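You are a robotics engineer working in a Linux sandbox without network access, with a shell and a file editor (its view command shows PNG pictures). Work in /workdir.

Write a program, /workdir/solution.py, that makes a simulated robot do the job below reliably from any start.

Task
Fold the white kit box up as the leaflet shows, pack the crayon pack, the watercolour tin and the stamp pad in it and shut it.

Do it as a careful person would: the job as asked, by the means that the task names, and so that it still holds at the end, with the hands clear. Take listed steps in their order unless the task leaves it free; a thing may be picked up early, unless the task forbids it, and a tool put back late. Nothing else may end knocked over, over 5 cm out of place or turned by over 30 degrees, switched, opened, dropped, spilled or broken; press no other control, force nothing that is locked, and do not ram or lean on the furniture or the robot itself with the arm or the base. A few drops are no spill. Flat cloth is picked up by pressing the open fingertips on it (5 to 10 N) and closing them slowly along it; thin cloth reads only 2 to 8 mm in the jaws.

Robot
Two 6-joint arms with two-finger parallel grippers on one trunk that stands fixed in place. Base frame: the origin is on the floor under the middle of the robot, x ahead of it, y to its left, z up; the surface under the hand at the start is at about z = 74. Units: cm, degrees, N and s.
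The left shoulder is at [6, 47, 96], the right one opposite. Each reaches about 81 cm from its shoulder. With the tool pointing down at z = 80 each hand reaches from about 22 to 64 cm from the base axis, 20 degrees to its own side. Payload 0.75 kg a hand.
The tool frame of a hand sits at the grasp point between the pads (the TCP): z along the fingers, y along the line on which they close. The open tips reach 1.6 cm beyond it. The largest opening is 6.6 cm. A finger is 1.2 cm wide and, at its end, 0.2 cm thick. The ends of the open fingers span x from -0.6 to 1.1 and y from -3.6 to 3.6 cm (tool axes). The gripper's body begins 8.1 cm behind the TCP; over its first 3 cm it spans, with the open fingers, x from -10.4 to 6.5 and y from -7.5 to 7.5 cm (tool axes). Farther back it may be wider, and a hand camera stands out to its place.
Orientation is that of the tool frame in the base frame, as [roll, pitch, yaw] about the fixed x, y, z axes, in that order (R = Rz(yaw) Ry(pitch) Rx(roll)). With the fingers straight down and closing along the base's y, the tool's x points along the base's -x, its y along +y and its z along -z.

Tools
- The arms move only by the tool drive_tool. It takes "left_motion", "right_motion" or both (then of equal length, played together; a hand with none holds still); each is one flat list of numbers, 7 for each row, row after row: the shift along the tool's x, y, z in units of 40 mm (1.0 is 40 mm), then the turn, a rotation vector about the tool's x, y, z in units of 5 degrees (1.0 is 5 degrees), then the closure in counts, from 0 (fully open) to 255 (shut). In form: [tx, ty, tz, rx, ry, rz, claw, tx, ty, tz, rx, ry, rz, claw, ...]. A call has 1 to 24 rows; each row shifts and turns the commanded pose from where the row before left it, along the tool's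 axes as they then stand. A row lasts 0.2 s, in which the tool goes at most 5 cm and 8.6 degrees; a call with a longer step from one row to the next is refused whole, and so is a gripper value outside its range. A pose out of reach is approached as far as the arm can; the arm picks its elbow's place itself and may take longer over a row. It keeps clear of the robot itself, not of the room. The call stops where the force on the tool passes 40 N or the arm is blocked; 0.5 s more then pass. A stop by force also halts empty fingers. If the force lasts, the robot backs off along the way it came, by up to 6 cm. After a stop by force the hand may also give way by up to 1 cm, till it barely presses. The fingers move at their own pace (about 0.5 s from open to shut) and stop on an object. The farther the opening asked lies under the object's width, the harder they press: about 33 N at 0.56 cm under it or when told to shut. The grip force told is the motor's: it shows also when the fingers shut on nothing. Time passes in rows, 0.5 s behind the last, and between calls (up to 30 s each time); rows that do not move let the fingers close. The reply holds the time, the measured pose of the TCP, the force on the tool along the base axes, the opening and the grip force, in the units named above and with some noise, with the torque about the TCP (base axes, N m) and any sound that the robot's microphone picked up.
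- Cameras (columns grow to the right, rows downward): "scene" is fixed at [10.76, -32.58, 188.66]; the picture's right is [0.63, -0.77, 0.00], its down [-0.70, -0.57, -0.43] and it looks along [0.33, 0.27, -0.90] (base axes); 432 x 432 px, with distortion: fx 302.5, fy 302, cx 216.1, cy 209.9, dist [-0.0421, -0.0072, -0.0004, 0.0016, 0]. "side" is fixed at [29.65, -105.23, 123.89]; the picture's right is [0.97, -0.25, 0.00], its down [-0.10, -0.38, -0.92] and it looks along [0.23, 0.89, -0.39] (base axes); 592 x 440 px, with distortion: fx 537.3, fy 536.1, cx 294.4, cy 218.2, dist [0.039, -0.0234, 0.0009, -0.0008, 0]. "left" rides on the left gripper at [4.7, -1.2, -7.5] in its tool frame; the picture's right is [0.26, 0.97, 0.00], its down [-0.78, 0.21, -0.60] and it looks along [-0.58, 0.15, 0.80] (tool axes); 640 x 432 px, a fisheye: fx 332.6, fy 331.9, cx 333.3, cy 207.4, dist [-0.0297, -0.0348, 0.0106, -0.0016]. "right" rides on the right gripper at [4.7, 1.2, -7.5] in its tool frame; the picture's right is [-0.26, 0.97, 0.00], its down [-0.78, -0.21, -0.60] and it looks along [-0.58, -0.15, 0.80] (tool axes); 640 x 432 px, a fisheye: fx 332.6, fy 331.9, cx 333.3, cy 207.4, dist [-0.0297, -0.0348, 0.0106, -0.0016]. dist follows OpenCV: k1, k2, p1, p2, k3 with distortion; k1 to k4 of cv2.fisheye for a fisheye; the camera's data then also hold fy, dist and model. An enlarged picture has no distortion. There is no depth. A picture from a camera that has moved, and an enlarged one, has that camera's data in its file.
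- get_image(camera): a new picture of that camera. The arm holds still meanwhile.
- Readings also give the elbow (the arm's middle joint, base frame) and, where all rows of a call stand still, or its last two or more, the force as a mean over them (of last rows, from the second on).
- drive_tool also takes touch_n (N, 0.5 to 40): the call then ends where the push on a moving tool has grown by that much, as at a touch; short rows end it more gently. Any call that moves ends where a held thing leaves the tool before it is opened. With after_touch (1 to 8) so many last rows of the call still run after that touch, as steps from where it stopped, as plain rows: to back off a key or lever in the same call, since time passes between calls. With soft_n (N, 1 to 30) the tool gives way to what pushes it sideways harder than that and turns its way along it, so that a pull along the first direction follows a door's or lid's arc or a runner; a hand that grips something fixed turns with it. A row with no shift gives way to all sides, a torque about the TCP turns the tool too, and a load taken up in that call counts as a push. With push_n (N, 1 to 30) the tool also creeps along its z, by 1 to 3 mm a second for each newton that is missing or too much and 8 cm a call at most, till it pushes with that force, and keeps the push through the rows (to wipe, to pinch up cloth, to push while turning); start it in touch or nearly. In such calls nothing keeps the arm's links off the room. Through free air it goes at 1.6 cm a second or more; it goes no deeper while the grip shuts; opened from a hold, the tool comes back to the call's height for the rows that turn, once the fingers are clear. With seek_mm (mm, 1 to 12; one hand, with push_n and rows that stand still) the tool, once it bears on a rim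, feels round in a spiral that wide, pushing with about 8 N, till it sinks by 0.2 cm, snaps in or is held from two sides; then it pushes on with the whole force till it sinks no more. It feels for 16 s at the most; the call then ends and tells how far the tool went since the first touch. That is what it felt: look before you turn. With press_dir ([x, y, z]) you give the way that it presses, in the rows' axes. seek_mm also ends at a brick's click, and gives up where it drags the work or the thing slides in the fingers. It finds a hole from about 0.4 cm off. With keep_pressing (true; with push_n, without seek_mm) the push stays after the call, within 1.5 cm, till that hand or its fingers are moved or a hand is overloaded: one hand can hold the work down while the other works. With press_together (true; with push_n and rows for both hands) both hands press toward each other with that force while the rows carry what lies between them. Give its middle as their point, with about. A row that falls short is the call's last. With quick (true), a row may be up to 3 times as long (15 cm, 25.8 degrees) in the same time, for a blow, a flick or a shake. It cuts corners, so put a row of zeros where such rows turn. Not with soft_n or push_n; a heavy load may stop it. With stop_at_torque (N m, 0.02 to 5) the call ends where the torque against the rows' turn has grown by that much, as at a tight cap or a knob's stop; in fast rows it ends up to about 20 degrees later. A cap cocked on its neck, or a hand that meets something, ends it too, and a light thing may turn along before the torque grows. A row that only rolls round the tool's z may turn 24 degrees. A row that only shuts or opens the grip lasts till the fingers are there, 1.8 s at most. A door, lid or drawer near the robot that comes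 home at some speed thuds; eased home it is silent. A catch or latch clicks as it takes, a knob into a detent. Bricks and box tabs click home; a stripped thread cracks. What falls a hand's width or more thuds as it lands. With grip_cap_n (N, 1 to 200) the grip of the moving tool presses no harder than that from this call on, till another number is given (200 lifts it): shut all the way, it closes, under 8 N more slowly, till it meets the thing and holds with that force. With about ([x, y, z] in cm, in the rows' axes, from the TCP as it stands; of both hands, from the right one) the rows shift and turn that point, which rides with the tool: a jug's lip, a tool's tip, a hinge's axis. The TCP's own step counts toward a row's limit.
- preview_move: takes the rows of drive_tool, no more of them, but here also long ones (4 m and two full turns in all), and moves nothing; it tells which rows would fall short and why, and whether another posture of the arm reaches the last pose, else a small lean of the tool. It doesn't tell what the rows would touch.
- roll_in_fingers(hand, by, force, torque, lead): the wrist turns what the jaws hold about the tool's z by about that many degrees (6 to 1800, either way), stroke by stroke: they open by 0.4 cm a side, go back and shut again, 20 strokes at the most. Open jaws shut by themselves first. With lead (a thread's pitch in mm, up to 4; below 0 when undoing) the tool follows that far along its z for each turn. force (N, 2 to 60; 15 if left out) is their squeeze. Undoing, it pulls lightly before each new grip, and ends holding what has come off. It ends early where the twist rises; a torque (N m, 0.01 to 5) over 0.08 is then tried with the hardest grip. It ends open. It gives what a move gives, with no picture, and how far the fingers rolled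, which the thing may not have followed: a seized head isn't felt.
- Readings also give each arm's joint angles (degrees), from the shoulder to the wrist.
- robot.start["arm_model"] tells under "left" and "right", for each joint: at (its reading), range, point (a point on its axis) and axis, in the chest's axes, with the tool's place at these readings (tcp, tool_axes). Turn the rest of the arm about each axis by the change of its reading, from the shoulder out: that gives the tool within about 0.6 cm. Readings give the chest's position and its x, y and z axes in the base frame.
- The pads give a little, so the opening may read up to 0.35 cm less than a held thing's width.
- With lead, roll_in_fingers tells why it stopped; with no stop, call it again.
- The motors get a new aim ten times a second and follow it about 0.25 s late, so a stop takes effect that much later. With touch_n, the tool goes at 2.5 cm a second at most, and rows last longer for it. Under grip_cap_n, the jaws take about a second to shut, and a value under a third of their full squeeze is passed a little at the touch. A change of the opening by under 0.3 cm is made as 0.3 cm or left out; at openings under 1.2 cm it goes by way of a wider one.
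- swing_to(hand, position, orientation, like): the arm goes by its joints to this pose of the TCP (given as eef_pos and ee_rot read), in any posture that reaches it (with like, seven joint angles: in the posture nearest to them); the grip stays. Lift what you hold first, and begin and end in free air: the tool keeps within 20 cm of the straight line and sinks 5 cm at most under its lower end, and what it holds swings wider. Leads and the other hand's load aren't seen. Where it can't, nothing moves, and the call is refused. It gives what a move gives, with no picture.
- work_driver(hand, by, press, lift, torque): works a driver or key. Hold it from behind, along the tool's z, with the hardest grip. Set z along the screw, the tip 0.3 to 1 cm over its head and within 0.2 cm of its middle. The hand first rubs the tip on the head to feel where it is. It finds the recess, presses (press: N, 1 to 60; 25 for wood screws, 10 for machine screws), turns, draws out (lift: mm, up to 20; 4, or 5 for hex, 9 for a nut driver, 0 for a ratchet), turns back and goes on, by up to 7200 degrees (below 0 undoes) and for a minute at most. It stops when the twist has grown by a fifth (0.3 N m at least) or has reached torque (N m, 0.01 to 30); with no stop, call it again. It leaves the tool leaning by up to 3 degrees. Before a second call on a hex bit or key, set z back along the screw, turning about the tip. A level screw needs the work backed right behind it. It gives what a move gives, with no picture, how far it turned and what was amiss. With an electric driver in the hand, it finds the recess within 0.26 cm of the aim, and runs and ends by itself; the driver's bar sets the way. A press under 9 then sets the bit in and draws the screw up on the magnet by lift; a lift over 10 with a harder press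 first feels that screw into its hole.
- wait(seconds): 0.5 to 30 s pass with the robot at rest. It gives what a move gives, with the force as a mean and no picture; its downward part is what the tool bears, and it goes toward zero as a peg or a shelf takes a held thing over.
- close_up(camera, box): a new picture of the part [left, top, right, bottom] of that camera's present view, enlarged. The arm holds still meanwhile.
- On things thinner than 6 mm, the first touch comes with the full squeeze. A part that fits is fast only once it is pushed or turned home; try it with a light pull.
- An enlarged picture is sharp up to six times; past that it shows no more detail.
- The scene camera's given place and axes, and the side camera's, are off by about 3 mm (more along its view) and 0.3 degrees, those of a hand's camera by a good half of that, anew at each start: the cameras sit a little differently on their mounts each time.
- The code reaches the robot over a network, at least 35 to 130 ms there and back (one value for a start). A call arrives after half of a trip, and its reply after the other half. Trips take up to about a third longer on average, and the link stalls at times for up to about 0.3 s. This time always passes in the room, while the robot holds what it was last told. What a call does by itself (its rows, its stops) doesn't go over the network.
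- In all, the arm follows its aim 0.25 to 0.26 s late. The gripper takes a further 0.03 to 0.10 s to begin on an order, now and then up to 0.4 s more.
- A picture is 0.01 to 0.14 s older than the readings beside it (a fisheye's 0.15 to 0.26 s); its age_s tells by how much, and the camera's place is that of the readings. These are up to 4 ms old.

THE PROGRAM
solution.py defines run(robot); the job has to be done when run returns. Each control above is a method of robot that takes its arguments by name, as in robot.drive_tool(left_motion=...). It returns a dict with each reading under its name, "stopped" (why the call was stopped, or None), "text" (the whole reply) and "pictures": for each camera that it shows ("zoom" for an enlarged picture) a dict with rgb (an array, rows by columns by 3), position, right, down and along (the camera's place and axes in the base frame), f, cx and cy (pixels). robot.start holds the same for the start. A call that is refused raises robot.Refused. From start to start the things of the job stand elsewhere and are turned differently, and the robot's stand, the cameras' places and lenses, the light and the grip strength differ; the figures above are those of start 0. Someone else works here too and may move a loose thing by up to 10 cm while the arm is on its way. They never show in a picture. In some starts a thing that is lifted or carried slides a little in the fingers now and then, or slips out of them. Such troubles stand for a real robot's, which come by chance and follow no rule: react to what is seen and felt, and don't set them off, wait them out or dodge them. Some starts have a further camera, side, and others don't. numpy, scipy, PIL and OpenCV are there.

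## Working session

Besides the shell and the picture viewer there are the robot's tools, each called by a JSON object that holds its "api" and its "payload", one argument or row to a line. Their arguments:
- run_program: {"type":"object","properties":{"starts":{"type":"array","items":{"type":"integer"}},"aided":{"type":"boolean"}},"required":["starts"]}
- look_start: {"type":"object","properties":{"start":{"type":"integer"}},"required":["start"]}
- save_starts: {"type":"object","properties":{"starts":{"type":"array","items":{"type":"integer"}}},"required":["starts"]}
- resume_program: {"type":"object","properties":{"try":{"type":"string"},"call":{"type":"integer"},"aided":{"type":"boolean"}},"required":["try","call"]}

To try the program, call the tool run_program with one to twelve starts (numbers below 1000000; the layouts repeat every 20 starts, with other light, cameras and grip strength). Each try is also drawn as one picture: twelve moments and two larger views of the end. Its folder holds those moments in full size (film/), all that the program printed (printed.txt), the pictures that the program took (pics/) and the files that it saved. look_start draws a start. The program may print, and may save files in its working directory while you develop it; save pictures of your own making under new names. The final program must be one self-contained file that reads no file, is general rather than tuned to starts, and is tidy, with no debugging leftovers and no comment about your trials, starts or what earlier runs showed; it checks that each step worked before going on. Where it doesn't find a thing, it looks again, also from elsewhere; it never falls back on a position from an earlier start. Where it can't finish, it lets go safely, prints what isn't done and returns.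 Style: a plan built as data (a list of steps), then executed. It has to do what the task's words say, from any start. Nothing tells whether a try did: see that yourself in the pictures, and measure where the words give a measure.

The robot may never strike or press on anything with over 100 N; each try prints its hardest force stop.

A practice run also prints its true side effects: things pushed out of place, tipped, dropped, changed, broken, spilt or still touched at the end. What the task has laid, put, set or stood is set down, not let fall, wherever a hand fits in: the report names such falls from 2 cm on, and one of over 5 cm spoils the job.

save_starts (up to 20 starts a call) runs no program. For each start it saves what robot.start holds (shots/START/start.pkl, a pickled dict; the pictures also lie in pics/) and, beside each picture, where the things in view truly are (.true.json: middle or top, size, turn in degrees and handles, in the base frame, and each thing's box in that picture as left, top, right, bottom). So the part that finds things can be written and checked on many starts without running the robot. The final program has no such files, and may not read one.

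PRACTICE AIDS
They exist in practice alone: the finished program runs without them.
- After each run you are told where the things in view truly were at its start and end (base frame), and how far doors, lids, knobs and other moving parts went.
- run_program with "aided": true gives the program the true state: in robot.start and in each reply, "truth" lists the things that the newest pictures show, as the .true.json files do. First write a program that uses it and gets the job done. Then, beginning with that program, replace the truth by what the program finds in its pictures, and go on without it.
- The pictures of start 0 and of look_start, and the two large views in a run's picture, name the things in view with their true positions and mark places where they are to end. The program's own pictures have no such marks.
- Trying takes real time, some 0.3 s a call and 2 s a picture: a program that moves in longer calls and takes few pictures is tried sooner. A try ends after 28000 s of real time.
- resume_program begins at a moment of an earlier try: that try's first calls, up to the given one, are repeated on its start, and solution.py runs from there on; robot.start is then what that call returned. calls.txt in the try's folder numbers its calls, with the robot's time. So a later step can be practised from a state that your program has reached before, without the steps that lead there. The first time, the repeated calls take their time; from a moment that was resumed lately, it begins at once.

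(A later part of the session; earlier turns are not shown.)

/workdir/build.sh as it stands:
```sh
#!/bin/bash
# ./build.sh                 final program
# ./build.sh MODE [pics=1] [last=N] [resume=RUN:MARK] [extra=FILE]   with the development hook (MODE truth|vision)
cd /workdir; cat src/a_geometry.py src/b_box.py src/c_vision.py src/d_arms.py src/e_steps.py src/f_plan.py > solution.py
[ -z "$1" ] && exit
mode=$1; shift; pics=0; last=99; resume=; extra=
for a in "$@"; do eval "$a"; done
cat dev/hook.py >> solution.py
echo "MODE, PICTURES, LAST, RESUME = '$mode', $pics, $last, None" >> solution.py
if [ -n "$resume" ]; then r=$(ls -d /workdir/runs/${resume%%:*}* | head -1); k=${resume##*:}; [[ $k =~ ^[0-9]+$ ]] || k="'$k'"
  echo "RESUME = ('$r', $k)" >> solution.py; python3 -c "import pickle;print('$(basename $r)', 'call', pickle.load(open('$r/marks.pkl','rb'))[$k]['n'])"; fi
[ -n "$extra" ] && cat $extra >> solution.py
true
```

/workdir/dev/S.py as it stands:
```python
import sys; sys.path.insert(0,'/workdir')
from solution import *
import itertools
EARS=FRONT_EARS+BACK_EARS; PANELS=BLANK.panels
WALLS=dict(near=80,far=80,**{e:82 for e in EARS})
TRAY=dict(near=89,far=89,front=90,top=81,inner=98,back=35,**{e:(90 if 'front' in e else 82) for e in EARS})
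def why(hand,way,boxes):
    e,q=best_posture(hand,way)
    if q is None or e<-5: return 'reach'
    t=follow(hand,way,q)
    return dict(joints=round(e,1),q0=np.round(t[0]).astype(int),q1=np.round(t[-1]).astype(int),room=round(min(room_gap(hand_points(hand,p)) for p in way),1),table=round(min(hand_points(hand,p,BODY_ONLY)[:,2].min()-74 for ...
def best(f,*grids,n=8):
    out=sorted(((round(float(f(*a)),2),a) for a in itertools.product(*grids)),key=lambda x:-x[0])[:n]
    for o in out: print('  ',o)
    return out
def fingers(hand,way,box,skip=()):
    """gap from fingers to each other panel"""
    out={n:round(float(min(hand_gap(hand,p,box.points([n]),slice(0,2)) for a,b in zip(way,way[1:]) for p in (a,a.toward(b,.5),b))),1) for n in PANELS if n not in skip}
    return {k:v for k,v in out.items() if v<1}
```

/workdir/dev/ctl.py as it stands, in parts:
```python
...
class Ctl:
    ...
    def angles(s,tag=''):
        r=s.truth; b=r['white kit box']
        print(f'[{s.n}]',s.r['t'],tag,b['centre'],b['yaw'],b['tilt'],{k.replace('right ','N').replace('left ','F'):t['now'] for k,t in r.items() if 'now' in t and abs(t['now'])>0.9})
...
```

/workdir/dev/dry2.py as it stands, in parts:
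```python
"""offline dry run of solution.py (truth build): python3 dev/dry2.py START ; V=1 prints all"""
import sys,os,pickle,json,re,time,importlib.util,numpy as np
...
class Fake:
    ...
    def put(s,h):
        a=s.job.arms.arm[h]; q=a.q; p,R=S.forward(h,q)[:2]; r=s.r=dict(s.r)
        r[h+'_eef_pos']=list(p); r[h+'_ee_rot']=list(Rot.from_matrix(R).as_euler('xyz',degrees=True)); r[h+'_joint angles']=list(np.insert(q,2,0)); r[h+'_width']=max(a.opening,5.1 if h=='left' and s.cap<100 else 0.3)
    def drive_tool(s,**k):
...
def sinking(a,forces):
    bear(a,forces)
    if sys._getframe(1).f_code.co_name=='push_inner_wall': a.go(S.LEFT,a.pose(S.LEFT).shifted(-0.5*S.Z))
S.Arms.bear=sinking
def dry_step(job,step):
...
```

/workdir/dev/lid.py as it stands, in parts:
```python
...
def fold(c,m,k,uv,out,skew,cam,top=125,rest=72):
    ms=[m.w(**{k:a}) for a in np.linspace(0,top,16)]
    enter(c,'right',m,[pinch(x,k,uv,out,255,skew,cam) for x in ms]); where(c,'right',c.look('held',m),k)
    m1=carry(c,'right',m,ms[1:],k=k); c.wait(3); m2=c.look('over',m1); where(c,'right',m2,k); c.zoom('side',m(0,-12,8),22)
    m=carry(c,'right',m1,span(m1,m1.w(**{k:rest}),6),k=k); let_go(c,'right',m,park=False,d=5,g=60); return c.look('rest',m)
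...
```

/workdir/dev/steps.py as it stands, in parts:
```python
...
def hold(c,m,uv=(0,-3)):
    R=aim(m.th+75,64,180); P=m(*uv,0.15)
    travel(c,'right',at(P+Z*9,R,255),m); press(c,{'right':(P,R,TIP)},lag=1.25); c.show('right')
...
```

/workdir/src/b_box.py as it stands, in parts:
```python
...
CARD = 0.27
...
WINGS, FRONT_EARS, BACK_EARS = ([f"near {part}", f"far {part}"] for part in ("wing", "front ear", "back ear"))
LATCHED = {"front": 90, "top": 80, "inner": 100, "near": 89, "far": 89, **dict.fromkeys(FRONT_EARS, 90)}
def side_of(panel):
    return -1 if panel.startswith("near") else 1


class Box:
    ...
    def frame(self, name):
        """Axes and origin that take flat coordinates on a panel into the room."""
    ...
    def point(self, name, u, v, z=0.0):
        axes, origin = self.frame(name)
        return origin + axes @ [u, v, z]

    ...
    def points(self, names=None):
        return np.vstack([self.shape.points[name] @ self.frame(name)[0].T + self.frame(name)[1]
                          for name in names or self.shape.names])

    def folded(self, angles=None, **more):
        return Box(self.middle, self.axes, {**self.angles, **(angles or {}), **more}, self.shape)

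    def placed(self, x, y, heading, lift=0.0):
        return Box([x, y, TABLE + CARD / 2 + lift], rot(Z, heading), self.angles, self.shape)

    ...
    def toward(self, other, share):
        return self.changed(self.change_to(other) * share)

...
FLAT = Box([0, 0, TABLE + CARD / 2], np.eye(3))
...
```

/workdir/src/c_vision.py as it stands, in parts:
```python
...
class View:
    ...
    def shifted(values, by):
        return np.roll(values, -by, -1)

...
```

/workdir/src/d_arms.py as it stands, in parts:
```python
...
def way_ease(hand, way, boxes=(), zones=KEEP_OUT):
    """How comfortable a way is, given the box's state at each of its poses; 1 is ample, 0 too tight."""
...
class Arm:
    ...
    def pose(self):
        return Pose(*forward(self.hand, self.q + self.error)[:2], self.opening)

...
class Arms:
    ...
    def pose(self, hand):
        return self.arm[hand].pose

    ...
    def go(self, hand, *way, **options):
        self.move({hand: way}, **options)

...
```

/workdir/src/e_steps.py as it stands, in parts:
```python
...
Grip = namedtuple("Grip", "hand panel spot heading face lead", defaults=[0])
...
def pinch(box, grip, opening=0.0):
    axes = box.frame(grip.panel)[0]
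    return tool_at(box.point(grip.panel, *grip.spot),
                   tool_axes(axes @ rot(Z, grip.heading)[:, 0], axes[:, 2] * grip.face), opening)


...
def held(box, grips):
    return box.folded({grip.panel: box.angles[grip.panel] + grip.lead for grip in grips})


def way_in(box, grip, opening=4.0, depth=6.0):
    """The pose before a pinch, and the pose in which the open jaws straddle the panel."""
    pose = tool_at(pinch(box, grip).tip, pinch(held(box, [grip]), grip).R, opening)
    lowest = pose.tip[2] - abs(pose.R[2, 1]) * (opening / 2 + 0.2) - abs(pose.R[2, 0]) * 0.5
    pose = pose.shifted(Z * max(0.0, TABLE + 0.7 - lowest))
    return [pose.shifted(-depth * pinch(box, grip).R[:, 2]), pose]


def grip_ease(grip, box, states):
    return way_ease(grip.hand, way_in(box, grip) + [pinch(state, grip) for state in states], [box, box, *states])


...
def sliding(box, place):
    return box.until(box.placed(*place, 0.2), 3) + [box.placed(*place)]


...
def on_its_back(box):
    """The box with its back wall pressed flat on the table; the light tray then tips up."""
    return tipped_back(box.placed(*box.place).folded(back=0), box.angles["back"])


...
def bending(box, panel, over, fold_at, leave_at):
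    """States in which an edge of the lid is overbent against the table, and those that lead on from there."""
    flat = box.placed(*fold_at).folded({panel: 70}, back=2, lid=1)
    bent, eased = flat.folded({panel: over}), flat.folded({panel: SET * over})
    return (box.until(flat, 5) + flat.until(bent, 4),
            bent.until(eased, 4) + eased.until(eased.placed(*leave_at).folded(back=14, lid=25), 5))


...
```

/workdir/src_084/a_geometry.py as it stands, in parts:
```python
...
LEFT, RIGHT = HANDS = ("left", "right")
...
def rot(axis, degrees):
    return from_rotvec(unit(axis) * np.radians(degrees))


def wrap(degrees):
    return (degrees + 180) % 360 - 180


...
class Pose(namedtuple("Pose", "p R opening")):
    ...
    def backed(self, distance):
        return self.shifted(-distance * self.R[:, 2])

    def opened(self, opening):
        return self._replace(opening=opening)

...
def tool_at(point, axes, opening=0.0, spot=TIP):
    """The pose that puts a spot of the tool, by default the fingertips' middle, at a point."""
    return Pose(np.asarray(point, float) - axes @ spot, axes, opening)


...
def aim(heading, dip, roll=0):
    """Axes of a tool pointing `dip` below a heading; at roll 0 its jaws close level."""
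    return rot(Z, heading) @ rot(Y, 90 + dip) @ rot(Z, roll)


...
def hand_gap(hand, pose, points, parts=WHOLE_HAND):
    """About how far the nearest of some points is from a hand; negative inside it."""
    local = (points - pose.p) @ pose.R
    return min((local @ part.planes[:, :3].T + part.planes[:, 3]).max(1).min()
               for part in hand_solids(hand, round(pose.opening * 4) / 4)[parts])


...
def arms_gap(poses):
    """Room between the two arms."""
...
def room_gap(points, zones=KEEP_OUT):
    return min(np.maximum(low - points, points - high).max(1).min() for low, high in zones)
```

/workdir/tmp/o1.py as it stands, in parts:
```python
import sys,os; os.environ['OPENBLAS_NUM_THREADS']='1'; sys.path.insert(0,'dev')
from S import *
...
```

```bash
cd /workdir; ls -d runs/086*; sed -n '/== mark 8 /,$p' runs/086_start5/out.txt | cut -c1-230
```

```text
runs/086_start0
runs/086_start1
runs/086_start2
runs/086_start3
runs/086_start4
runs/086_start5
runs/086_start6
runs/086_start7
== mark 8 call 793 t 936
== raise the lid
[797] 940s approach: [38.2  0.6 74.2] th 17 up [ 0. -0.] back=16 ## off [-0.3 -0.1 -0. ] 1d inner-8
[803] 945s take: [38.   0.6 74.6] th 17 up [0. 3.] lid=2 flap=32 | R [ -2.1 -28.9   8.8] e[0.  0.1 0.2] F[ 9 -1  0] w0.17 ## off [-0.3 -0.2 -0. ] 0d inner-8
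[808] 951s approach: [40.5  1.1 74.3] th 4 up [-0.  1.]  | R [ -2.1 -28.8   9.2] e[-0.1 -0.1 -0.2] F[ 4  1 -1] w0.17 ## off [-0.3 -0.2  0.1] 0d inner-8
[816] 956s hold_back_wall: [40.7  0.5 76.7] th 4 up [ 0. 18.] lid=26 flap=27 | L [ -0.3 -11.1   1.5] e[-0.2 -0.2  0. ] F[-3  9 16] w0.0 | R [ -2.1 -25.   14.8] e[-0.2  0.  -0.2] F[ 5  2 -4] w0.17 ## off [-0.4  0.1  0.1] 1d inner-8
[825] 974s raise_lid: [40.5  1.1 76.6] th 4 up [-0. 17.] front=90 lid=37 flap=3 | R [ -2.1 -23.2  16.6] e[-0.1 -0.3 -0. ] F[-2 -1  3] w0.17 ## off [-0.3  0.1 -0. ] 0d top+9 inner-8 back+6 lid-9
[832] 978s carry_out: [40.2 -2.3 74.1] th 15 up [-0. -0.] flap=12
== mark 9 call 832 t 978
== fold the near wing
[839] 995s approach: [40.2 -2.3 74.1] th 15 up [-0. -0.] inner=95
[845] 1000s take: [40.6 -2.2 74.5] th 13 up [-1.  1.] NW=7 | R [-11.1 -18.9  10.7] e[0.2 0.1 0.2] F[ 0 -1  0] w0.17
[854] 1016s carry_out: [41.3 -1.1 74.1] th 10 up [-0.  0.] lid=27 NW=63
== mark 10 call 854 t 1016
== fold the flap
[860] 1028s approach: [41.3 -1.1 74.1] th 10 up [-0. -0.] 
[866] 1032s take: [41.3 -1.1 74.2] th 10 up [-0.  0.]  | R [ -2.  -25.3  14.2] e[ 0.1  0.2 -0.1] F[ 2 -1  3] w0.17
[875] 1047s carry_out: [43.9  0.2 74.1] th -25 up [-0. -0.] lid=25 flap=64 | R [ -1.9 -23.5  17.7] e[-0.  0. -0.] F[ 1 -1 -4] w2.48
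== mark 11 call 875 t 1047
== fold the far wing
[880] 1054s approach: [43.9  0.2 74.1] th -25 up [0. 0.]  | R [ 15.3 -21.1   8.9] e[ 0.2 -0.1 -0.2] F[-8 -5  2] w4.48
[886] 1058s take: [43.6  0.3 74.7] th -23 up [1. 2.] front=88 top=71 inner=105 lid=29 FW=10 | R [ 11.4 -18.    6.9] e[0.1 0.1 0. ] F[-1 -1  0] w0.17
[896] 1076s carry_out: [40.7  1.4 74.1] th -10 up [0. 0.] front=90 top=80 FW=62 | R [ 11.6 -17.7  12. ] e[-0.   0.2 -0.3] F[-2 -1 -4] w2.48 ## off [-0.4 -0.  -0. ] 0d top-9
== mark 12 call 896 t 1076
== flatten the wings
[900] 1082s approach: [40.7  1.4 74.1] th -10 up [0. 0.] inner=100 | R [ 11.6 -17.6  12.2] e[0.1 0.2 0. ] F[-1 -1 -4] w2.48 ## off [-0.5 -0.  -0. ] 0d top-9
[907] 1086s hold_back_wall: [40.6  1.  76.8] th -10 up [-0. 19.] lid=26 NFE=85 FFE=86 | L [ -0.  -11.1   1.7] e[-0.1 -0.1  0. ] F[ 8 -2 17] w0.0 ## off [-0.5 -0.1  0. ] 0d top-9
[912] 1098s approach: [40.6  1.  76.8] th -10 up [-0. 19.]  | L [ -0.1 -11.2   1.7] e[-0.1 -0.1 -0. ] F[ 5  0 17] w0.0 ## off [-0.5 -0.   0. ] 0d top-9
[923] 1117s flatten_wings: [40.6  1.  76.8] th -10 up [-0. 19.] lid=5 NW=98 | L [  0.1 -11.1   1.7] e[-0.1 -0.1 -0. ] F[ 4  2 16] w0.0 ## off [-0.4 -0.1  0.1] 0d top-9
[928] 1125s approach: [40.6  1.  76.8] th -10 up [-0. 19.]  | L [ -0.1 -11.2   1.7] e[-0.1 -0.1 -0. ] F[ 4  2 17] w0.0 ## off [-0.4 -0.   0. ] 0d top-9
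[939] 1143s flatten_wings: [40.6  1.  76.8] th -10 up [ 0. 19.] FW=100 | L [  0.  -11.1   1.7] e[-0.1 -0.1 -0. ] F[-1  7 15] w0.0 ## off [-0.5 -0.1  0.1] 0d top-9
[948] 1155s carry_out: [40.7  1.6 74.1] th -10 up [-0.  0.] lid=9 NFE=90 NBE=89 FFE=90 FBE=89 ## off [-0.4 -0.   0.1] 1d top-9
== mark 13 call 948 t 1155
== square the back ears
== mark 14 call 948 t 1155
== pack the watercolour tin
[952] 1158s watercolour tin: [47.9 31.3 74.5] -91 in box [ 2.4 30.6  0.6] 16/21 views 2  tilt 0 fresh True off [-0.3 -0.1 -0.1] -3 w6.61
[956] 1162s watercolour tin: [47.9 31.1 74.4] -89 in box [ 2.4 30.4  0.5] 33/34 views 3  tilt 0 fresh True off [-0.3 -0.3 -0.1] -1 w6.61
[962] 1171s pack: [40.7  1.5 74.2] th -10 up [-0.  0.] lid=4 NBE=92 FBE=92 ## off [-0.3  0.1  0. ] 1d top-9
[965] 1171s watercolour tin: [43.6  1.4 81.5] -101 in box [3.2 0.3 7.3] 26/28 views 3  tilt 0 fresh True off [-0.3 -0.1 -0.1] -1 w4.97
[976] 1182s watercolour tin: [43.8  1.2 73.8] -100 in box [ 3.5  0.2 -0.4] 31/41 views 3  tilt 0 fresh True off [-0.4 -0.  -0.5] -0 w5.67
[980] 1182s carry_out: [40.6  1.5 74.2] th -10 up [ 0. -0.]  ## off [-0.3 -0.   0. ] 0d top-9 NFE-7
== mark 15 call 980 t 1182
== pack the crayons
[984] 1186s crayon pack: [37.6 30.8 74.6] -68 in box [-7.7 28.4  0.6] 16/24 views 2  tilt 0 fresh True off [-1.4  0.1 -0. ] 15 w5.67
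[988] 1189s crayon pack: [38.7 30.4 74.6] -84 in box [-6.6 28.2  0.7] 30/30 views 3  tilt 0 fresh True off [-0.3 -0.3  0. ] -1 w6.54
[992] 1191s crayon pack: [38.7 30.3 74.7] -84 in box [-6.5 28.1  0.7] 30/30 views 3  tilt 0 fresh True off [-0.3 -0.4  0.1] -1 w6.54
[998] 1200s pack: [40.6  1.5 74.2] th -10 up [ 0. -0.]  ## off [-0.3  0.1  0.1] 0d top-17 NFE-7
[1001] 1200s crayon pack: [37.4  2.6 81.1] -99 in box [-3.1  0.5  6.9] 30/30 views 3  tilt 0 fresh True off [-0.3 -0.2 -0.6] -0 w5.11
[1012] 1210s crayon pack: [37.1  2.3 74.3] -100 in box [-3.3  0.1  0.1] 26/33 views 3  tilt 0 fresh True off [-0.3 -0.1 -0. ] 0 w5.92
[1016] 1210s carry_out: [40.6  1.5 74.2] th -10 up [ 0. -0.]  ## off [-0.4  0.   0. ] 0d top-17 inner-6 NFE-13
== mark 16 call 1016 t 1210
== pack the stamp pad
[1020] 1215s stamp pad: [57.1 32.  74.2] -86 in box [11.4 32.8  0. ] 19/24 views 2  tilt 0 fresh True off [-0.3  0.  -0.4] -4 w5.92
[1024] 1220s stamp pad: [57.1 31.9 74.1] -83 in box [11.5 32.7 -0.1] 36/36 views 3  tilt 0 fresh True off [-0.3 -0.1 -0.5] -1 w6.61
[1031] 1230s pack: [40.6  1.5 74.2] th -10 up [0. 0.] lid=9 ## off [-0.4  0.1 -0. ] 0d top-17 inner-6 NFE-13
[1034] 1230s stamp pad: [39.8  1.  81.7] -101 in box [-0.3 -0.7  7.5] 31/31 views 3  tilt 0 fresh True off [-0.3 -0.3 -0.8] -1 w5.14
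[1044] 1240s stamp pad: [40.1  1.8 76. ] -100 in box [-0.2  0.2  1.9] 25/33 views 3  tilt 1 fresh True off [-0.3 -0.3  0. ] -1 w5.95
[1048] 1240s carry_out: [40.6  1.5 74.2] th -10 up [ 0. -0.] lid=6 ## off [-0.4  0.   0. ] 0d top-17 inner-6 NFE-6
== mark 17 call 1048 t 1240
== shut the lid
[1052] 1244s approach: [40.6  1.5 74.2] th -10 up [ 0. -0.]  ## off [-0.4  0.   0. ] 0d top-17 inner-6
[1060] 1254s approach: [40.7  1.5 74.1] th -10 up [-0.  0.] back=26 lid=9 FBE=89 | L [-0.2  7.5  5.7] e[-0.1 -0.1 -0. ] F[-4  2 22] w0.0 ## off [-0.4  0.  -0.1] 1d top-22 inner-107 lid-10
[1067] 1272s raise_back: [40.7  1.5 74.1] th -10 up [-0.  0.] back=33 lid=21 NBE=90 NW=96 | L [-0.2  7.6  5.5] e[-0.1 -0.1 -0.1] F[-3  2 22] w0.0 ## off [-0.5  0.   0. ] 0d top-22 inner-107 lid+6
[1071] 1274s approach: [40.7  1.5 74.1] th -10 up [-0.  0.] back=35 | L [-0.1  7.6  5.5] e[-0.1 -0.1 -0.1] F[-1  2 22] w0.0 ## off [-0.5  0.   0. ] 1d top-22 inner-107
[1076] 1280s shut_lid: [40.7  1.5 74.1] th -10 up [-0.  0.] back=90 lid=49 NW=98 FBE=93 | L [-0.7  7.7  5.2] e[-0.1 -0.1 -0.1] F[-1  1 22] w0.0 | R [-0.2 -6.1  6.5] e[0.1 0.  0.2] F[-1 -2 -3] w6.58 ## off [-0.3 -0.2 -0. ] 0d top-2
[1081] 1283s shut_lid: [40.7  1.5 74.1] th -10 up [-0. -0.] front=93 NFE=85 NW=96 FFE=86 | R [-0.2 -6.   6.6] e[0.2 0.1 0.4] F[ 1 -1 -3] w6.58 ## off [-0.4 -0.1 -0. ] 0d top-21 inner-107
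[1086] 1287s shut_lid: [40.7  1.6 74.1] th -10 up [0. 0.] front=90 lid=52 flap=101 | L [ 0.3  3.6 13.7] e[ 0.2  0.3 -0.1] F[3 2 6] w2.8 | R [-0.1 -6.   6.7] e[0.2 0.2 0.5] F[ 2  0 -4] w6.61 ## off [-0.3 -0.2 -0. ] 0d top-21 inner-
[1089] 1290s shut_lid: [40.7  1.6 74.1] th -10 up [0. 0.] lid=70 flap=104 NFE=90 NW=98 FFE=90 | L [0.2 5.5 9.4] e[ 0.2  0.3 -0.2] F[2 0 3] w2.83 | R [-0.1 -6.   6.7] e[0.2 0.2 0.5] F[ 1 -1 -4] w6.61 ## off [-0.3 -0.2  0. ] 1d top-
[1092] 1291s shut_lid: [40.7  1.6 74.1] th -10 up [0. 0.] lid=76 | L [0.3 5.2 9. ] e[ 0.3  0.3 -0.2] F[2 0 3] w2.83 | R [-0.1 -6.5  6.9] e[0.3 0.1 0.5] F[ 3 -1 -4] w6.61 ## off [-0.4 -0.3 -0.7] 5d front-9 top-28 inner-113
[1095] 1293s shut_lid: [40.7  1.6 74.1] th -10 up [-0.  0.] lid=81 flap=101 | L [0.2 5.  8.7] e[ 0.2  0.2 -0.1] F[2 1 3] w2.83 | R [-0.1 -7.   7. ] e[0.3 0.1 0.6] F[ 1  0 -4] w6.61 ## off [-0.3 -0.3 -1.1] 8d front-9 top-28 inner-1
[1098] 1297s shut_lid: [40.7  1.7 74.1] th -10 up [-0.  0.] flap=95 | L [0.  5.7 9.2] e[ 0.1 -0.1  0.3] F[-2  2 -1] w4.06 | R [-0.1 -7.1  7.1] e[0.3 0.1 0.7] F[ 1  1 -3] w6.58 ## off [-0.3 -0.3 -1.1] 8d front-7 top-28 inner-113 ba
[1101] 1298s shut_lid: [40.7  1.7 74.1] th -10 up [0. 0.] lid=87 flap=92 | L [-0.   6.   7.7] e[ 0.1 -0.1 -0.1] F[ 3 -2  3] w4.38 | R [-0.1 -7.2  7.1] e[0.3 0.1 0.7] F[ 2  1 -3] w6.58 ## off [-0.3 -0.3 -1.3] 9d front-7 top-28 inne
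[1104] 1300s shut_lid: [40.7  1.7 74.1] th -10 up [0. 0.] lid=93 flap=87 | L [0.2 6.  6.4] e[ 0.3  0.1 -0.1] F[ 3 -1  4] w3.78 | R [-0.  -7.3  7.2] e[0.3 0.1 0.8] F[ 2  1 -2] w6.58 ## off [-0.3 -0.4 -1.4] 10d top-28 inner-113 back
[1109] 1305s shut_lid: [40.7  1.7 74.1] th -10 up [0. 0.]  | L [0.1 6.  6.1] e[ 0.2  0.1 -0.2] F[ 1 -2 14] w3.88 | R [-0.3 -7.   6.2] e[ 0.1 -0.1 -0.3] F[ -4 -10   3] w6.61 ## off [-0.3 -0.3 -1.4] 10d front-7 top-24 inner-113 back
[1121] 1330s carry_out: [40.8  1.7 74.1] th -10 up [-0.  0.] back=87 NW=96 FBE=89 ## off [-0.4 -0.4 -0.4] 3d top-31 inner-102
== mark 18 call 1121 t 1330
END [40.4  1.3 73.7] th -10 up [-0. -3.] front=86 top=49 inner=-2 back=87 lid=93 flap=88 near=89 NFE=88 NBE=90 NW=98 far=89 FFE=89 FBE=89 FW=98 real 2525
```

```bash
cd /workdir; python3 - <<'E'
import re
p='dev/dry2.py'; s=open(p).read()
s=s.replace("""    if sys._getframe(1).f_code.co_name=='push_inner_wall': a.go(S.LEFT,a.pose(S.LEFT).shifted(-0.5*S.Z))""",
"""    if sys._getframe(1).f_code.co_name=='push_inner_wall': a.go(S.LEFT,a.pose(S.LEFT).shifted(-0.5*S.Z))
    if sys._getframe(1).f_code.co_name=='straddle_wall' and forces[S.RIGHT]: a.go(S.RIGHT,a.pose(S.RIGHT).shifted(-0.5*S.Z))""")
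s=s.replace("5.1 if h=='left' and s.cap<100 else 0.3)","5.1 if h=='left' and s.cap<100 else 0.3 if s.job.grips or h=='left' else 0.8)")
open(p,'w').write(s)
E
./build.sh vision && time python3 dev/dry2.py 0; for s in 1 2 3 6; do for st in 8 9 10 11; do python3 dev/T.py 086_$s $st 'back,lid,flap,NW,FW' | tail -n +2 | grep -e carr -e rais | sed "s/^/$s $st /"; done; done
```

```text
== crease the inner wall as a handle
  CLOSE ['make_handle', 'dry_step'] {'left room': -0.6}
  CLOSE ['make_handle', 'dry_step'] {'left room': -0.2}
  CLOSE ['jaws', 'shut_on'] {'left room': -0.2}
   -> [39.  -2.  74.1] th 10 up [0. 0.] top=4 inner=55 47
== raise the near side wall
   -> [ 40.5 -13.   74.2] th 10 up [0. 0.] top=4 inner=55 near=82 96
== raise the far side wall
  CLOSE ['carry', 'raise_side'] {'right ease': -0.4}
  CLOSE ['jaws', 'release'] {'right ease': -0.4}
  CLOSE ['release', 'raise_side'] {'right ease': -0.3}
   -> [36.  -4.  74.2] th 20 up [0. 0.] top=4 inner=55 near=82 far=82 162
== fold in the first two ears
  CLOSE ['carry', 'fold_ears'] {'arms': -0.1}
  CLOSE ['carry', 'fold_ears'] {'arms': -0.1}
   -> [35.5  1.5 74.1] th -16 up [0. 0.] top=4 inner=55 near=82 NBE=91 far=82 FFE=85 215
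== fold in the other two ears
   -> [39.  -5.  74.1] th -24 up [0. 0.] top=4 inner=55 near=82 NFE=85 NBE=91 far=82 FFE=85 FBE=91 266
== crease the back wall
   -> [37.5 -3.  74.1] th -24 up [0. 0.] top=4 inner=52 back=13 near=82 NFE=85 NBE=91 far=82 FFE=85 FBE=91 309
== raise the front wall
  CLOSE ['carry', 'raise_front'] {'arms': -0.3}
  CLOSE ['carry', 'raise_front'] {'arms': -0.4}
   -> [38.  -2.  74.1] th 12 up [0. 0.] front=44 top=4 inner=48 back=13 near=82 NFE=85 NBE=91 far=82 FFE=85 FBE=91 344
== roll the inner wall over
   -> [38.  -2.  74.1] th 12 up [0. 0.] front=90 top=82 inner=97 back=13 near=89 NFE=90 NBE=91 far=89 FFE=90 FBE=91 513
== raise the lid
  CLOSE ['carry', 'raise_lid'] {'arms': -1.2}
  CLOSE ['carry', 'raise_lid'] {'arms': -0.7}
   -> [40.  -2.  74.1] th 15 up [0. 0.] front=90 top=82 inner=97 back=12 lid=30 flap=15 near=89 NFE=90 NBE=91 far=89 FFE=90 FBE=91 547
== fold the near wing
   -> [41.  -1.  74.1] th 10 up [0. 0.] front=90 top=82 inner=97 back=14 lid=25 flap=15 near=89 NFE=90 NBE=91 NW=67 far=89 FFE=90 FBE=91 575
== fold the flap
   -> [43.   0.  74.1] th -25 up [0. 0.] front=90 top=82 inner=97 back=14 lid=25 flap=67 near=89 NFE=90 NBE=91 NW=67 far=89 FFE=90 FBE=91 599
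== fold the far wing
  CHOICE fold_lid_edge 0 ('right', 'far wing', (11.4, -20.8), 140, -1, 10) 0.34 first 0.34
  CLOSE ['travel', 'approach'] {'right ease': -0.5}
   -> [39.5  1.  74.1] th -8 up [0. 0.] front=90 top=82 inner=97 back=14 lid=25 flap=67 near=89 NFE=90 NBE=91 NW=67 far=89 FFE=90 FBE=91 FW=65 626
== flatten the wings
  CHOICE flatten_wings 10  -0.09 first -1.7
   -> [39.5  0.8 74.1] th -8 up [0. 0.] front=90 top=82 inner=97 back=14 lid=8 flap=67 near=89 NFE=90 NBE=91 NW=100 far=89 FFE=90 FBE=91 FW=100 700
== square the back ears
   -> [39.5  0.8 74.1] th -8 up [0. 0.] front=90 top=82 inner=97 back=14 lid=8 flap=67 near=89 NFE=90 NBE=91 NW=100 far=89 FFE=90 FBE=91 FW=100 713
== pack the watercolour tin
   -> [39.5  0.8 74.1] th -8 up [0. 0.] front=90 top=82 inner=97 back=14 lid=8 flap=67 near=89 NFE=90 NBE=91 NW=100 far=89 FFE=90 FBE=91 FW=100 731
== pack the crayons
   -> [39.5  0.8 74.1] th -8 up [0. 0.] front=90 top=82 inner=97 back=14 lid=8 flap=67 near=89 NFE=90 NBE=91 NW=100 far=89 FFE=90 FBE=91 FW=100 748
== pack the stamp pad
   -> [39.5  0.8 74.1] th -8 up [0. 0.] front=90 top=82 inner=97 back=14 lid=8 flap=67 near=89 NFE=90 NBE=91 NW=100 far=89 FFE=90 FBE=91 FW=100 766
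== shut the lid
   -> [39.5  0.8 74.1] th -8 up [0. 0.] front=90 top=82 inner=97 back=90 lid=91 flap=88 near=89 NFE=90 NBE=91 NW=100 far=89 FFE=90 FBE=91 FW=100 840
END [39.5  0.8 74.1] th -8 up [0. 0.] front=90 top=82 inner=97 back=90 lid=91 flap=88 near=89 NFE=90 NBE=91 NW=100 far=89 FFE=90 FBE=91 FW=100 real 8

1 8 660 rais 19(26) 38(28) 11 1 0 | R-1.4 -22.7 17.1 w0.2 up[ 0 19]
1 8 667 carr 19 34 12 1 0 |
1 9 689 carr 18 30 12 64 0 | R-10.1 -22.7 13.9 w2.5
1 10 710 carr 24 31 57 64 0 | R-1.3 -21.2 18.2 w2.5
1 11 732 carr 18 27 55 64 58 | R11.5 -19.4 11.6 w2.5
2 8 745 rais 20 36 3 1 1 | R-2.2 -22.9 16.5 w0.2 up[ 0 20]
2 8 752 carr 20 35 12 1 1 |
2 9 774 carr 19 31 12 64 1 | R-11.1 -22.0 14.0 w2.5
2 10 795 carr 26 32 57 64 1 | R-2.3 -20.7 17.9 w2.5
3 8 782 rais 19 33 6 1 1 | R-2.6 -24.2 16.1 w0.2 up[ 0 19]
3 8 789 carr 18 33 13 1 1 |
3 9 811 carr 18 30 13 63 1 | R-11.8 -21.8 14.1 w2.5
3 10 832 carr 26 31 58 63 1 | R-2.5 -21.4 17.8 w2.5
6 8 631 rais 19 36 4 1 0 | R-1.7 -22.9 16.5 w0.2 up[ 0 18]
6 8 638 carr 19 35 12 1 0 |
6 9 660 carr 18 31 12 64 0 | R-10.3 -22.4 14.5 w2.5
6 10 681 carr 22 29 57 63 0 | R-1.6 -22.2 17.9 w2.5
6 11 701 carr 17 30 55 63 65 | R11.0 -18.4 10.9 w2.5
real	0m8.759s
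user	0m8.752s
sys	0m0.084s
```

```bash
cd /workdir; ./build.sh; cat > tmp/o2.py <<'E'
import sys,os; os.environ['OPENBLAS_NUM_THREADS']='1'; sys.path.insert(0,'dev')
from S import *
BASE=FLAT.folded(LATCHED,**{e:90 for e in BACK_EARS})
def strokes(box,wing,turn,dip,roll):
    side, lid = side_of(wing), box.angles["lid"]
    level = lid + np.degrees(np.arcsin(box.frame("lid")[0][2, 1]))
    spots = [box.point("lid", 13.3 * side, -22, 3.2) + Z * up for up in (5, 0)]
    spots += [box.folded({wing: angle}, lid=lid).point(wing, 12.35 * side, -22, -0.35)
              for lid, angle in ((lid, 95), (lid, 124), (level, 138), (level, 155), (level, 171))]
    return [tool_at(spot, aim(box.heading + 90 + turn * side, dip, roll)) for spot in spots]
for place in ((39.5,1,-8),(40.7,1.4,-10),(41,0,-2)):
  for wing,(b,l) in (('near wing',(22,30)),('far wing',(19,6))):
    box=on_its_back(BASE.placed(*place).folded({'near wing':64 if wing=='near wing' else 98,'far wing':62},back=b,lid=l,flap=60))
    L=tool_at(box.placed(*box.place)(0,-11.2,CARD),rot(Z,box.heading)@aim(-90,52))
    R=[]
    for a in itertools.product((25,10,-5,-20),(48,58,70),(0,180)):
        w=strokes(box,wing,*a); R.append((round(way_ease(RIGHT,w,itertools.repeat(box)),2),a,round(min(arms_gap({LEFT:L,RIGHT:p}) for p in w),1)))
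    R.sort(key=lambda x:-x[0]); print(place,wing,R[:4]); print('    ',why(RIGHT,strokes(box,wing,*R[0][1]),itertools.repeat(box)))
E
python3 tmp/o2.py
```

```text
(39.5, 1, -8) near wing [(np.float64(-0.55), (10, 48, 180), np.float64(6.0)), (np.float64(-0.57), (-5, 48, 180), np.float64(5.0)), (np.float64(-0.64), (-5, 70, 0), np.float64(1.8)), (np.float64(-1.0), (-5, 58, 180), np.float64(3.5))]
     {'joints': np.float64(0.6), 'q0': array([ 52,  -4, 148, 108,  14,  56]), 'q1': array([ 33,  26, 143, 131,  34,  12]), 'room': np.float64(-0.8), 'table': np.float64(1.8), 'box': np.float64(-0.1)}
(39.5, 1, -8) far wing [(np.float64(1.0), (25, 70, 0), np.float64(1.6)), (np.float64(1.0), (25, 70, 180), np.float64(4.3)), (np.float64(1.0), (10, 70, 0), np.float64(1.5)), (np.float64(1.0), (10, 70, 180), np.float64(4.8))]
     {'joints': np.float64(1.0), 'q0': array([ 21,  35,  81,  22,  64, -96]), 'q1': array([  26,   34,  102,   29,   44, -102]), 'room': np.float64(5.6), 'table': np.float64(7.2), 'box': np.float64(1.2)}
(40.7, 1.4, -10) near wing [(np.float64(-0.55), (10, 48, 180), np.float64(6.0)), (np.float64(-0.57), (-5, 48, 180), np.float64(5.0)), (np.float64(-0.64), (-5, 70, 0), np.float64(1.8)), (np.float64(-1.0), (-5, 58, 180), np.float64(3.5))]
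     {'joints': np.float64(0.4), 'q0': array([ 54,  -3, 146, 113,  12,  54]), 'q1': array([ 34,  26, 142, 135,  33,  12]), 'room': np.float64(-0.8), 'table': np.float64(1.8), 'box': np.float64(-0.1)}
(40.7, 1.4, -10) far wing [(np.float64(1.0), (25, 70, 0), np.float64(1.6)), (np.float64(1.0), (25, 70, 180), np.float64(4.3)), (np.float64(1.0), (10, 70, 0), np.float64(1.5)), (np.float64(1.0), (10, 70, 180), np.float64(4.8))]
     {'joints': np.float64(1.0), 'q0': array([ 21,  36,  81,  22,  63, -94]), 'q1': array([  26,   35,  102,   29,   43, -100]), 'room': np.float64(5.3), 'table': np.float64(7.2), 'box': np.float64(1.2)}
(41, 0, -2) near wing [(np.float64(-0.14), (10, 48, 180), np.float64(6.0)), (np.float64(-0.36), (25, 48, 180), np.float64(6.1)), (np.float64(-0.57), (-5, 48, 180), np.float64(5.0)), (np.float64(-0.64), (-5, 70, 0), np.float64(1.8))]
     {'joints': np.float64(1.0), 'q0': array([ 38,  -2, 146,  86,  26,  62]), 'q1': array([ 23,  28, 136, 106,  35,  24]), 'room': np.float64(2.1), 'table': np.float64(1.8), 'box': np.float64(-0.1)}
(41, 0, -2) far wing [(np.float64(1.0), (10, 70, 0), np.float64(1.5)), (np.float64(1.0), (10, 70, 180), np.float64(4.8)), (np.float64(1.0), (-5, 70, 0), np.float64(1.8)), (np.float64(1.0), (-5, 70, 180), np.float64(4.9))]
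     {'joints': np.float64(1.0), 'q0': array([ 20,  40,  72,  22,  65, -87]), 'q1': array([ 24,  37,  97,  28,  44, -95]), 'room': np.float64(2.3), 'table': np.float64(7.2), 'box': np.float64(1.1)}
```

```bash
cd /workdir; cat >> tmp/o2.py <<'E'
print('------')
for place in ((39.5,1,-8),(41,0,-2),(41,2,4)):
  for wing,(b,l) in (('near wing',(24,30)),('near wing',(20,6)),('far wing',(24,30)),('far wing',(20,6))):
    other='far wing' if wing=='near wing' else 'near wing'
    box=on_its_back(BASE.placed(*place).folded({wing:63,other:63 if l>20 else 98},back=b,lid=l,flap=60))
    L=tool_at(box.placed(*box.place)(0,-11.2,CARD),rot(Z,box.heading)@aim(-90,52))
    R=[]
    for a in itertools.product((55,40,25,10,-5,-20),(48,58,70,80),(0,180)):
        w=strokes(box,wing,*a); R.append((round(float(min(way_ease(RIGHT,w,itertools.repeat(box)),min(arms_gap({LEFT:L,RIGHT:p}) for p in w)/2.5)),2),a))
    R.sort(key=lambda x:-x[0]); print(place,wing,b,l,R[:5])
E
python3 tmp/o2.py | sed -n '/^------/,$p'
```

```text
------
(39.5, 1, -8) near wing 24 30 [(0.09, (-20, 80, 0)), (-0.16, (-5, 80, 0)), (-0.4, (10, 80, 0)), (-0.55, (10, 48, 180)), (-0.57, (-5, 48, 180))]
(39.5, 1, -8) near wing 20 6 [(1.0, (10, 80, 180)), (1.0, (-5, 80, 180)), (1.0, (-20, 70, 180)), (1.0, (-20, 80, 0)), (1.0, (-20, 80, 180))]
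(39.5, 1, -8) far wing 24 30 [(-0.08, (10, 48, 180)), (-0.1, (40, 48, 180)), (-0.15, (25, 48, 180)), (-0.16, (-5, 80, 0)), (-0.25, (-20, 80, 0))]
(39.5, 1, -8) far wing 20 6 [(1.0, (55, 80, 180)), (1.0, (40, 58, 0)), (1.0, (40, 70, 180)), (1.0, (40, 80, 180)), (1.0, (25, 70, 180))]
(41, 0, -2) near wing 24 30 [(0.09, (-20, 80, 0)), (-0.14, (10, 48, 180)), (-0.16, (-5, 80, 0)), (-0.36, (25, 48, 180)), (-0.4, (10, 80, 0))]
(41, 0, -2) near wing 20 6 [(1.0, (25, 80, 180)), (1.0, (10, 80, 180)), (1.0, (-5, 70, 180)), (1.0, (-5, 80, 180)), (1.0, (-20, 70, 180))]
(41, 0, -2) far wing 24 30 [(-0.08, (10, 48, 180)), (-0.16, (-5, 80, 0)), (-0.25, (-20, 80, 0)), (-0.4, (10, 80, 0)), (-0.49, (25, 48, 180))]
(41, 0, -2) far wing 20 6 [(1.0, (10, 70, 180)), (1.0, (10, 80, 180)), (1.0, (-5, 70, 180)), (1.0, (-5, 80, 180)), (1.0, (-20, 70, 180))]
(41, 2, 4) near wing 24 30 [(0.09, (-20, 80, 0)), (-0.14, (10, 48, 180)), (-0.16, (-5, 80, 0)), (-0.2, (25, 48, 180)), (-0.36, (40, 48, 180))]
(41, 2, 4) near wing 20 6 [(1.0, (25, 80, 180)), (1.0, (10, 70, 180)), (1.0, (10, 80, 180)), (1.0, (-5, 70, 180)), (1.0, (-5, 80, 180))]
(41, 2, 4) far wing 24 30 [(-0.16, (-5, 80, 0)), (-0.25, (-20, 80, 0)), (-0.4, (10, 80, 0)), (-0.57, (-5, 48, 180)), (-0.64, (-5, 70, 0))]
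(41, 2, 4) far wing 20 6 [(1.0, (-20, 70, 180)), (0.72, (-20, 80, 180)), (0.63, (-20, 70, 0)), (0.53, (-5, 58, 180)), (0.5, (-5, 70, 180))]
```

```bash
cd /workdir; cat > tmp/o3.py <<'E'
import sys,os,pickle; os.environ['OPENBLAS_NUM_THREADS']='1'; sys.path.insert(0,'dev')
from S import *
from multiprocessing import Pool
BASE=FLAT.folded(LATCHED,**{e:90 for e in BACK_EARS})
PERT=[((1,1,4),(17,27)),((-1,-1,-4),(21,36)),((1,-1,-4),(21,36)),((-1,1,4),(17,27))]
def on_table(b): return (min(b(u,v)[0] for u in(-9.4,9.4) for v in(-8.15,8.15))-24.0)/1.0
def ease(grip,state,start,fold,leave,over=115):
    box=state.placed(*start); h=held(box,[grip]); a,b=bending(h,grip.panel,over,fold,leave); course=(a+b)[1::2]
    e=grip_ease(grip,box,course)
    if e>-1:
        others=[n for n in ('flap','near wing','far wing','near','far','near back ear','far back ear') if n!=grip.panel]
        way=way_in(box,grip); out=pinch(course[-1],grip,2.5).backed(5)
        e=min(e,*(hand_gap(grip.hand,p,box.points(others),slice(0,2))/.8 for p in (way[0],way[0].toward(way[1],.5),way[1])),
              *(hand_gap(grip.hand,pinch(b,grip).opened(1.),b.points(others),slice(0,2))/.5 for b in course[1::2]),*(room_gap(b.points())/1.5 for b in course[::2]),
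              way_ease(RIGHT,[pinch(course[-1],grip),out])+.3, *(on_table(b) for b in course[::4]))
    return e
def make(x,panel,face):
    spot=(x[0],-31.2) if panel=='flap' else (11.4*side_of(panel),x[0])
    return Grip(RIGHT,panel,spot,x[1],face,0 if panel=='flap' else 10)
def step_cost(panel,face,done,g,start,fold,leave):
    if not(-5<g[0]<5 if panel=='flap' else -25<g[0]<-19.8): return -20
    if abs(wrap(g[1]-{'flap':90,'near wing':0,'far wing':180}[panel]))>(25 if panel=='flap' else 50): return -20
    more=5 if 'flap' in done else 0
    v=[ease(make(g,panel,face),BASE.folded({'flap':12,**{d:62 for d in done}},back=b+more,lid=l-3*len(done)),start+np.array(p),fold,leave) for p,(b,l) in PERT]
    return min(v)+.1*np.mean(v)-.002*(np.linalg.norm((start-fold)*[1,1,.3])+np.linalg.norm((leave-fold)*[1,1,.3]))*2
def raise_cost(g,hold,leave):
    grip=Grip(RIGHT,'flap',(g[0],-31.2),g[1],1,35); v=[]
    if not -5<g[0]<5 or abs(g[1]-90)>25: return -20
    for start,back in (((38.2,.6,17),16),((39,-3,8),11),((37,-1,10),18)):
        box=BASE.placed(*start).folded(back=back,lid=1); h=held(box,[grip]); t=on_its_back(h.placed(*hold))
        sw=[t.folded(lid=lid,flap=max(5,40-lid)) for lid in range(15,86,14)]
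        course=sliding(h,hold)[1::2]+sw[::2]+[sw[-1]]+sliding(h.placed(*hold).folded(back=12,lid=30,flap=15),leave)[1::2]
        e=grip_ease(grip,box,course)
        if e>-1:
            L=tool_at(h.placed(*hold)(0,-11.2,CARD),rot(Z,hold[2])@aim(-90,g[2]))
            e=min(e,arms_gap({LEFT:L,RIGHT:pinch(sw[-1],grip)})/2.5,way_ease(LEFT,[L.shifted(Z*8),L],[h.placed(*hold),t]),hand_gap(LEFT,L,t.points(['front','top','inner']))/1.0,on_table(course[-1]))
        v.append(e)
    return min(v)+.1*np.mean(v)
# x: raise g(3), hold(3), P0(3), then per edge: g(2), fold(3), leave(3); last leave fixed
def parts(x,order,which):
    out={}
    if 0 in which: out[0]=raise_cost(x[:3],x[3:6],x[6:9])
    for i,(panel,face) in enumerate(order):
        if i+1 in which:
            o=9+8*i; out[i+1]=step_cost(panel,face,[p for p,_ in order[:i]],x[o:o+2],x[o-3:o],x[o+2:o+5],x[o+5:o+8])
    return out
def cost(a):
    v=list(parts(*a).values()); return min(v)+.3*np.mean(v)
SD=np.array([1.5,8,5, 1.5,3,8, 2,4,12]+[1.2,9, 2,4,12, 2,4,12]*3); 
def improve(x,order,which,idx,gens=7,n=20,scale=1):
    r=np.random.default_rng(int(abs(x.sum())*10)); m=x.copy(); sd=np.zeros(len(x)); sd[idx]=SD[idx]*scale; sd[-3:]=0; best=(cost((x,order,which)),x)
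    for _ in range(gens):
        X=m+sd*r.normal(size=(n,len(x))); c=np.array(P.map(cost,[(y,order,which) for y in X])); o=np.argsort(-c)[:5]
        if c[o[0]]>best[0]: best=(c[o[0]],X[o[0]])
        m=.5*X[o].mean(0)+.5*best[1]; sd=.65*sd+.35*X[o].std(0)*1.2
    return best[1]
def show(x,order):
    print(order,{k:round(float(v),2) for k,v in parts(x,order,range(4)).items()}); print('  ',x[:9].round(1),*(x[9+8*i:17+8*i].round(1) for i in range(3)),sep='\n   ',flush=True)
if __name__=='__main__':
    np.set_printoptions(suppress=True); P=Pool(2); PK=[39.5,1,-8]
    R0=[-2,85,52,40,1,5]; N=[-24,45,40,-2,15]; F=[-22.5,131,42.1,-5.7,-20]; FL=[-2,90,42,0,0]
    for order,x in (([('near wing',1),('far wing',-1),('flap',1)],R0+[40,-2,15]+N+[40,-10,-22]+F+[41,-1,0]+FL+PK),
                    ([('far wing',-1),('near wing',1),('flap',1)],R0+[39.3,-13,-27]+F+[40,-2,15]+N+[41,-1,10]+FL+PK)):
        x=np.array(x,float); show(x,order)
        for rnd in range(2):
            for k in range(3):
                c=parts(x,order,[k,k+1])
                if min(c.values())<.95: x=improve(x,order,[k,k+1],np.arange(max(0,1+8*k) if k else 0,14+8*k),scale=1 if rnd==0 else .6)
            show(x,order)
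E
time python3 tmp/o3.py
```

```text
[('near wing', 1), ('far wing', -1), ('flap', 1)] {0: 0.69, 1: -19.95, 2: 0.43, 3: 1.08}
  
   [-2. 85. 52. 40.  1.  5. 40. -2. 15.]
   [-24.  45.  40.  -2.  15.  40. -10. -22.]
   [-22.5 131.   42.1  -5.7 -20.   41.   -1.    0. ]
   [-2.  90.  42.   0.   0.  39.5  1.  -8. ]
[('near wing', 1), ('far wing', -1), ('flap', 1)] {0: 0.58, 1: -0.17, 2: 0.7, 3: 1.05}
  
   [-3.4 90.7 54.7 40.9  4.2 -2.9 39.1 -0.7 22.7]
   [-21.6  49.2  39.2   1.4  14.   40.  -10.  -22. ]
   [-21.7 130.6  45.1  -6.5 -10.4  38.    4.5  -1. ]
   [-1.8 96.2 41.4 -1.8  0.9 39.5  1.  -8. ]
[('near wing', 1), ('far wing', -1), ('flap', 1)] {0: 0.43, 1: 0.07, 2: 0.73, 3: 1.05}
  
   [-3.4 82.4 56.3 41.3  5.   2.5 36.9 -3.  27.7]
   [-20.   49.9  38.8   3.5  18.9  40.  -10.  -22. ]
   [-22.8 131.1  41.1  -2.8  -8.6  37.7   0.9  -1.1]
   [-1.4 88.8 42.2 -3.5 -1.1 39.5  1.  -8. ]
[('far wing', -1), ('near wing', 1), ('flap', 1)] {0: 0.69, 1: -9.98, 2: -12.06, 3: 1.07}
  
   [ -2.   85.   52.   40.    1.    5.   39.3 -13.  -27. ]
   [-22.5 131.   42.1  -5.7 -20.   40.   -2.   15. ]
   [-24.  45.  40.  -2.  15.  41.  -1.  10.]
   [-2.  90.  42.   0.   0.  39.5  1.  -8. ]
[('far wing', -1), ('near wing', 1), ('flap', 1)] {0: 0.84, 1: -2.16, 2: 1.03, 3: 1.04}
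  
   [ -0.5  89.6  50.7  37.1   4.2  14.1  39.4  -5.5 -24. ]
   [-24.6 148.3  37.7  -1.3  -8.7  38.4 -14.4  20. ]
   [-23.3  47.8  43.2  -6.8   4.5  39.3  -1.3  15.1]
   [-1.8 82.9 46.2  1.9  6.7 39.5  1.  -8. ]
[('far wing', -1), ('near wing', 1), ('flap', 1)] {0: 0.86, 1: -0.0, 2: 0.58, 3: 1.01}
  
   [ -2.5  85.6  50.4  37.7   4.1   9.4  40.8  -8.4 -28.5]
   [-24.1 135.2  40.3  -2.6  -0.4  38.8 -14.6   9.7]
   [-24.8  49.8  40.6  -4.4  12.6  38.5  -5.7  -9.2]
   [-0.8 80.9 46.5  3.8  5.8 39.5  1.  -8. ]
real	1m13.842s
user	2m14.830s
sys	0m0.190s
```

```bash
cd /workdir; cat > tmp/o4.py <<'E'
import sys; sys.path.insert(0,'tmp')
from o3 import *
def c_edge(a):
    x,panel,face,done,leave=a
    return step_cost(panel,face,done,x[:2],x[2:5],x[5:8],x[5:8] if leave is None else np.array(leave,float))
def c_raise(a):
    x,leave=a; return raise_cost(x[:3],x[3:6],np.array(leave,float))
def cem(f,x0,sd,args,gens=16,n=30):
    r=np.random.default_rng(1); m=np.array(x0,float); sd=np.array(sd,float); best=(f((m,*args)),m)
    for _ in range(gens):
        X=m+sd*r.normal(size=(n,len(m))); c=np.array(P.map(f,[(x,*args) for x in X])); o=np.argsort(-c)[:7]
        if c[o[0]]>best[0]: best=(c[o[0]],X[o[0]])
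        m=X[o].mean(0); sd=.7*sd+.3*X[o].std(0)*1.2
    print(args,round(best[0],2),best[1].round(1),flush=True); return best[1]
if __name__=='__main__':
    np.set_printoptions(suppress=True); P=Pool(2); SD=[1.3,9,2.5,4,12,2.5,4,12]
    cem(c_edge,[-23,45,40,-2,15,40,-2,15],SD,('near wing',1,[],None))
    cem(c_edge,[-23,45,40,-2,15,40,-2,15],SD,('near wing',1,['far wing'],None))
    cem(c_edge,[-22.5,131,39.3,-15.3,-27,42.1,-5.7,-20],SD,('far wing',-1,['near wing'],None))
    cem(c_edge,[-22.5,131,39.3,-15.3,-27,42.1,-5.7,-20],SD,('far wing',-1,[],None))
    cem(c_edge,[-21.2,143,40.7,-.9,-38,43.8,-.7,-5],SD,('far wing',-1,['near wing','flap'],None))
    for leave in ((40,-2,15),(39.3,-13,-27)):
        cem(c_raise,[-2,85,52,40,1,5],[1.5,8,5,1.5,3,8],(leave,))
E
time python3 tmp/o4.py
```

```text
('near wing', 1, [], None) 1.07 [-22.   46.7  35.9  -6.8  25.6  41.7  -4.6  15. ]
('near wing', 1, ['far wing'], None) 1.09 [-23.9  46.8  40.2  -8.7  24.   41.2  -8.9  18.7]
('far wing', -1, ['near wing'], None) 1.09 [-22.1 138.3  41.6 -23.9 -28.9  40.9 -25.2 -24.4]
('far wing', -1, [], None) 1.02 [-24.6 132.6  42.1 -28.7 -30.1  48.2  -9.1 -22.9]
('far wing', -1, ['near wing', 'flap'], None) 0.85 [-20.  136.5  41.  -22.6 -32.1  44.6  -5.6 -12.5]
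((40, -2, 15),) 0.95 [-5.  76.9 50.9 38.7  0.1 -4.4]
((39.3, -13, -27),) 0.96 [-4.9 90.3 51.8 41.3  5.7  7. ]
real	1m15.740s
user	2m22.985s
sys	0m0.240s
```

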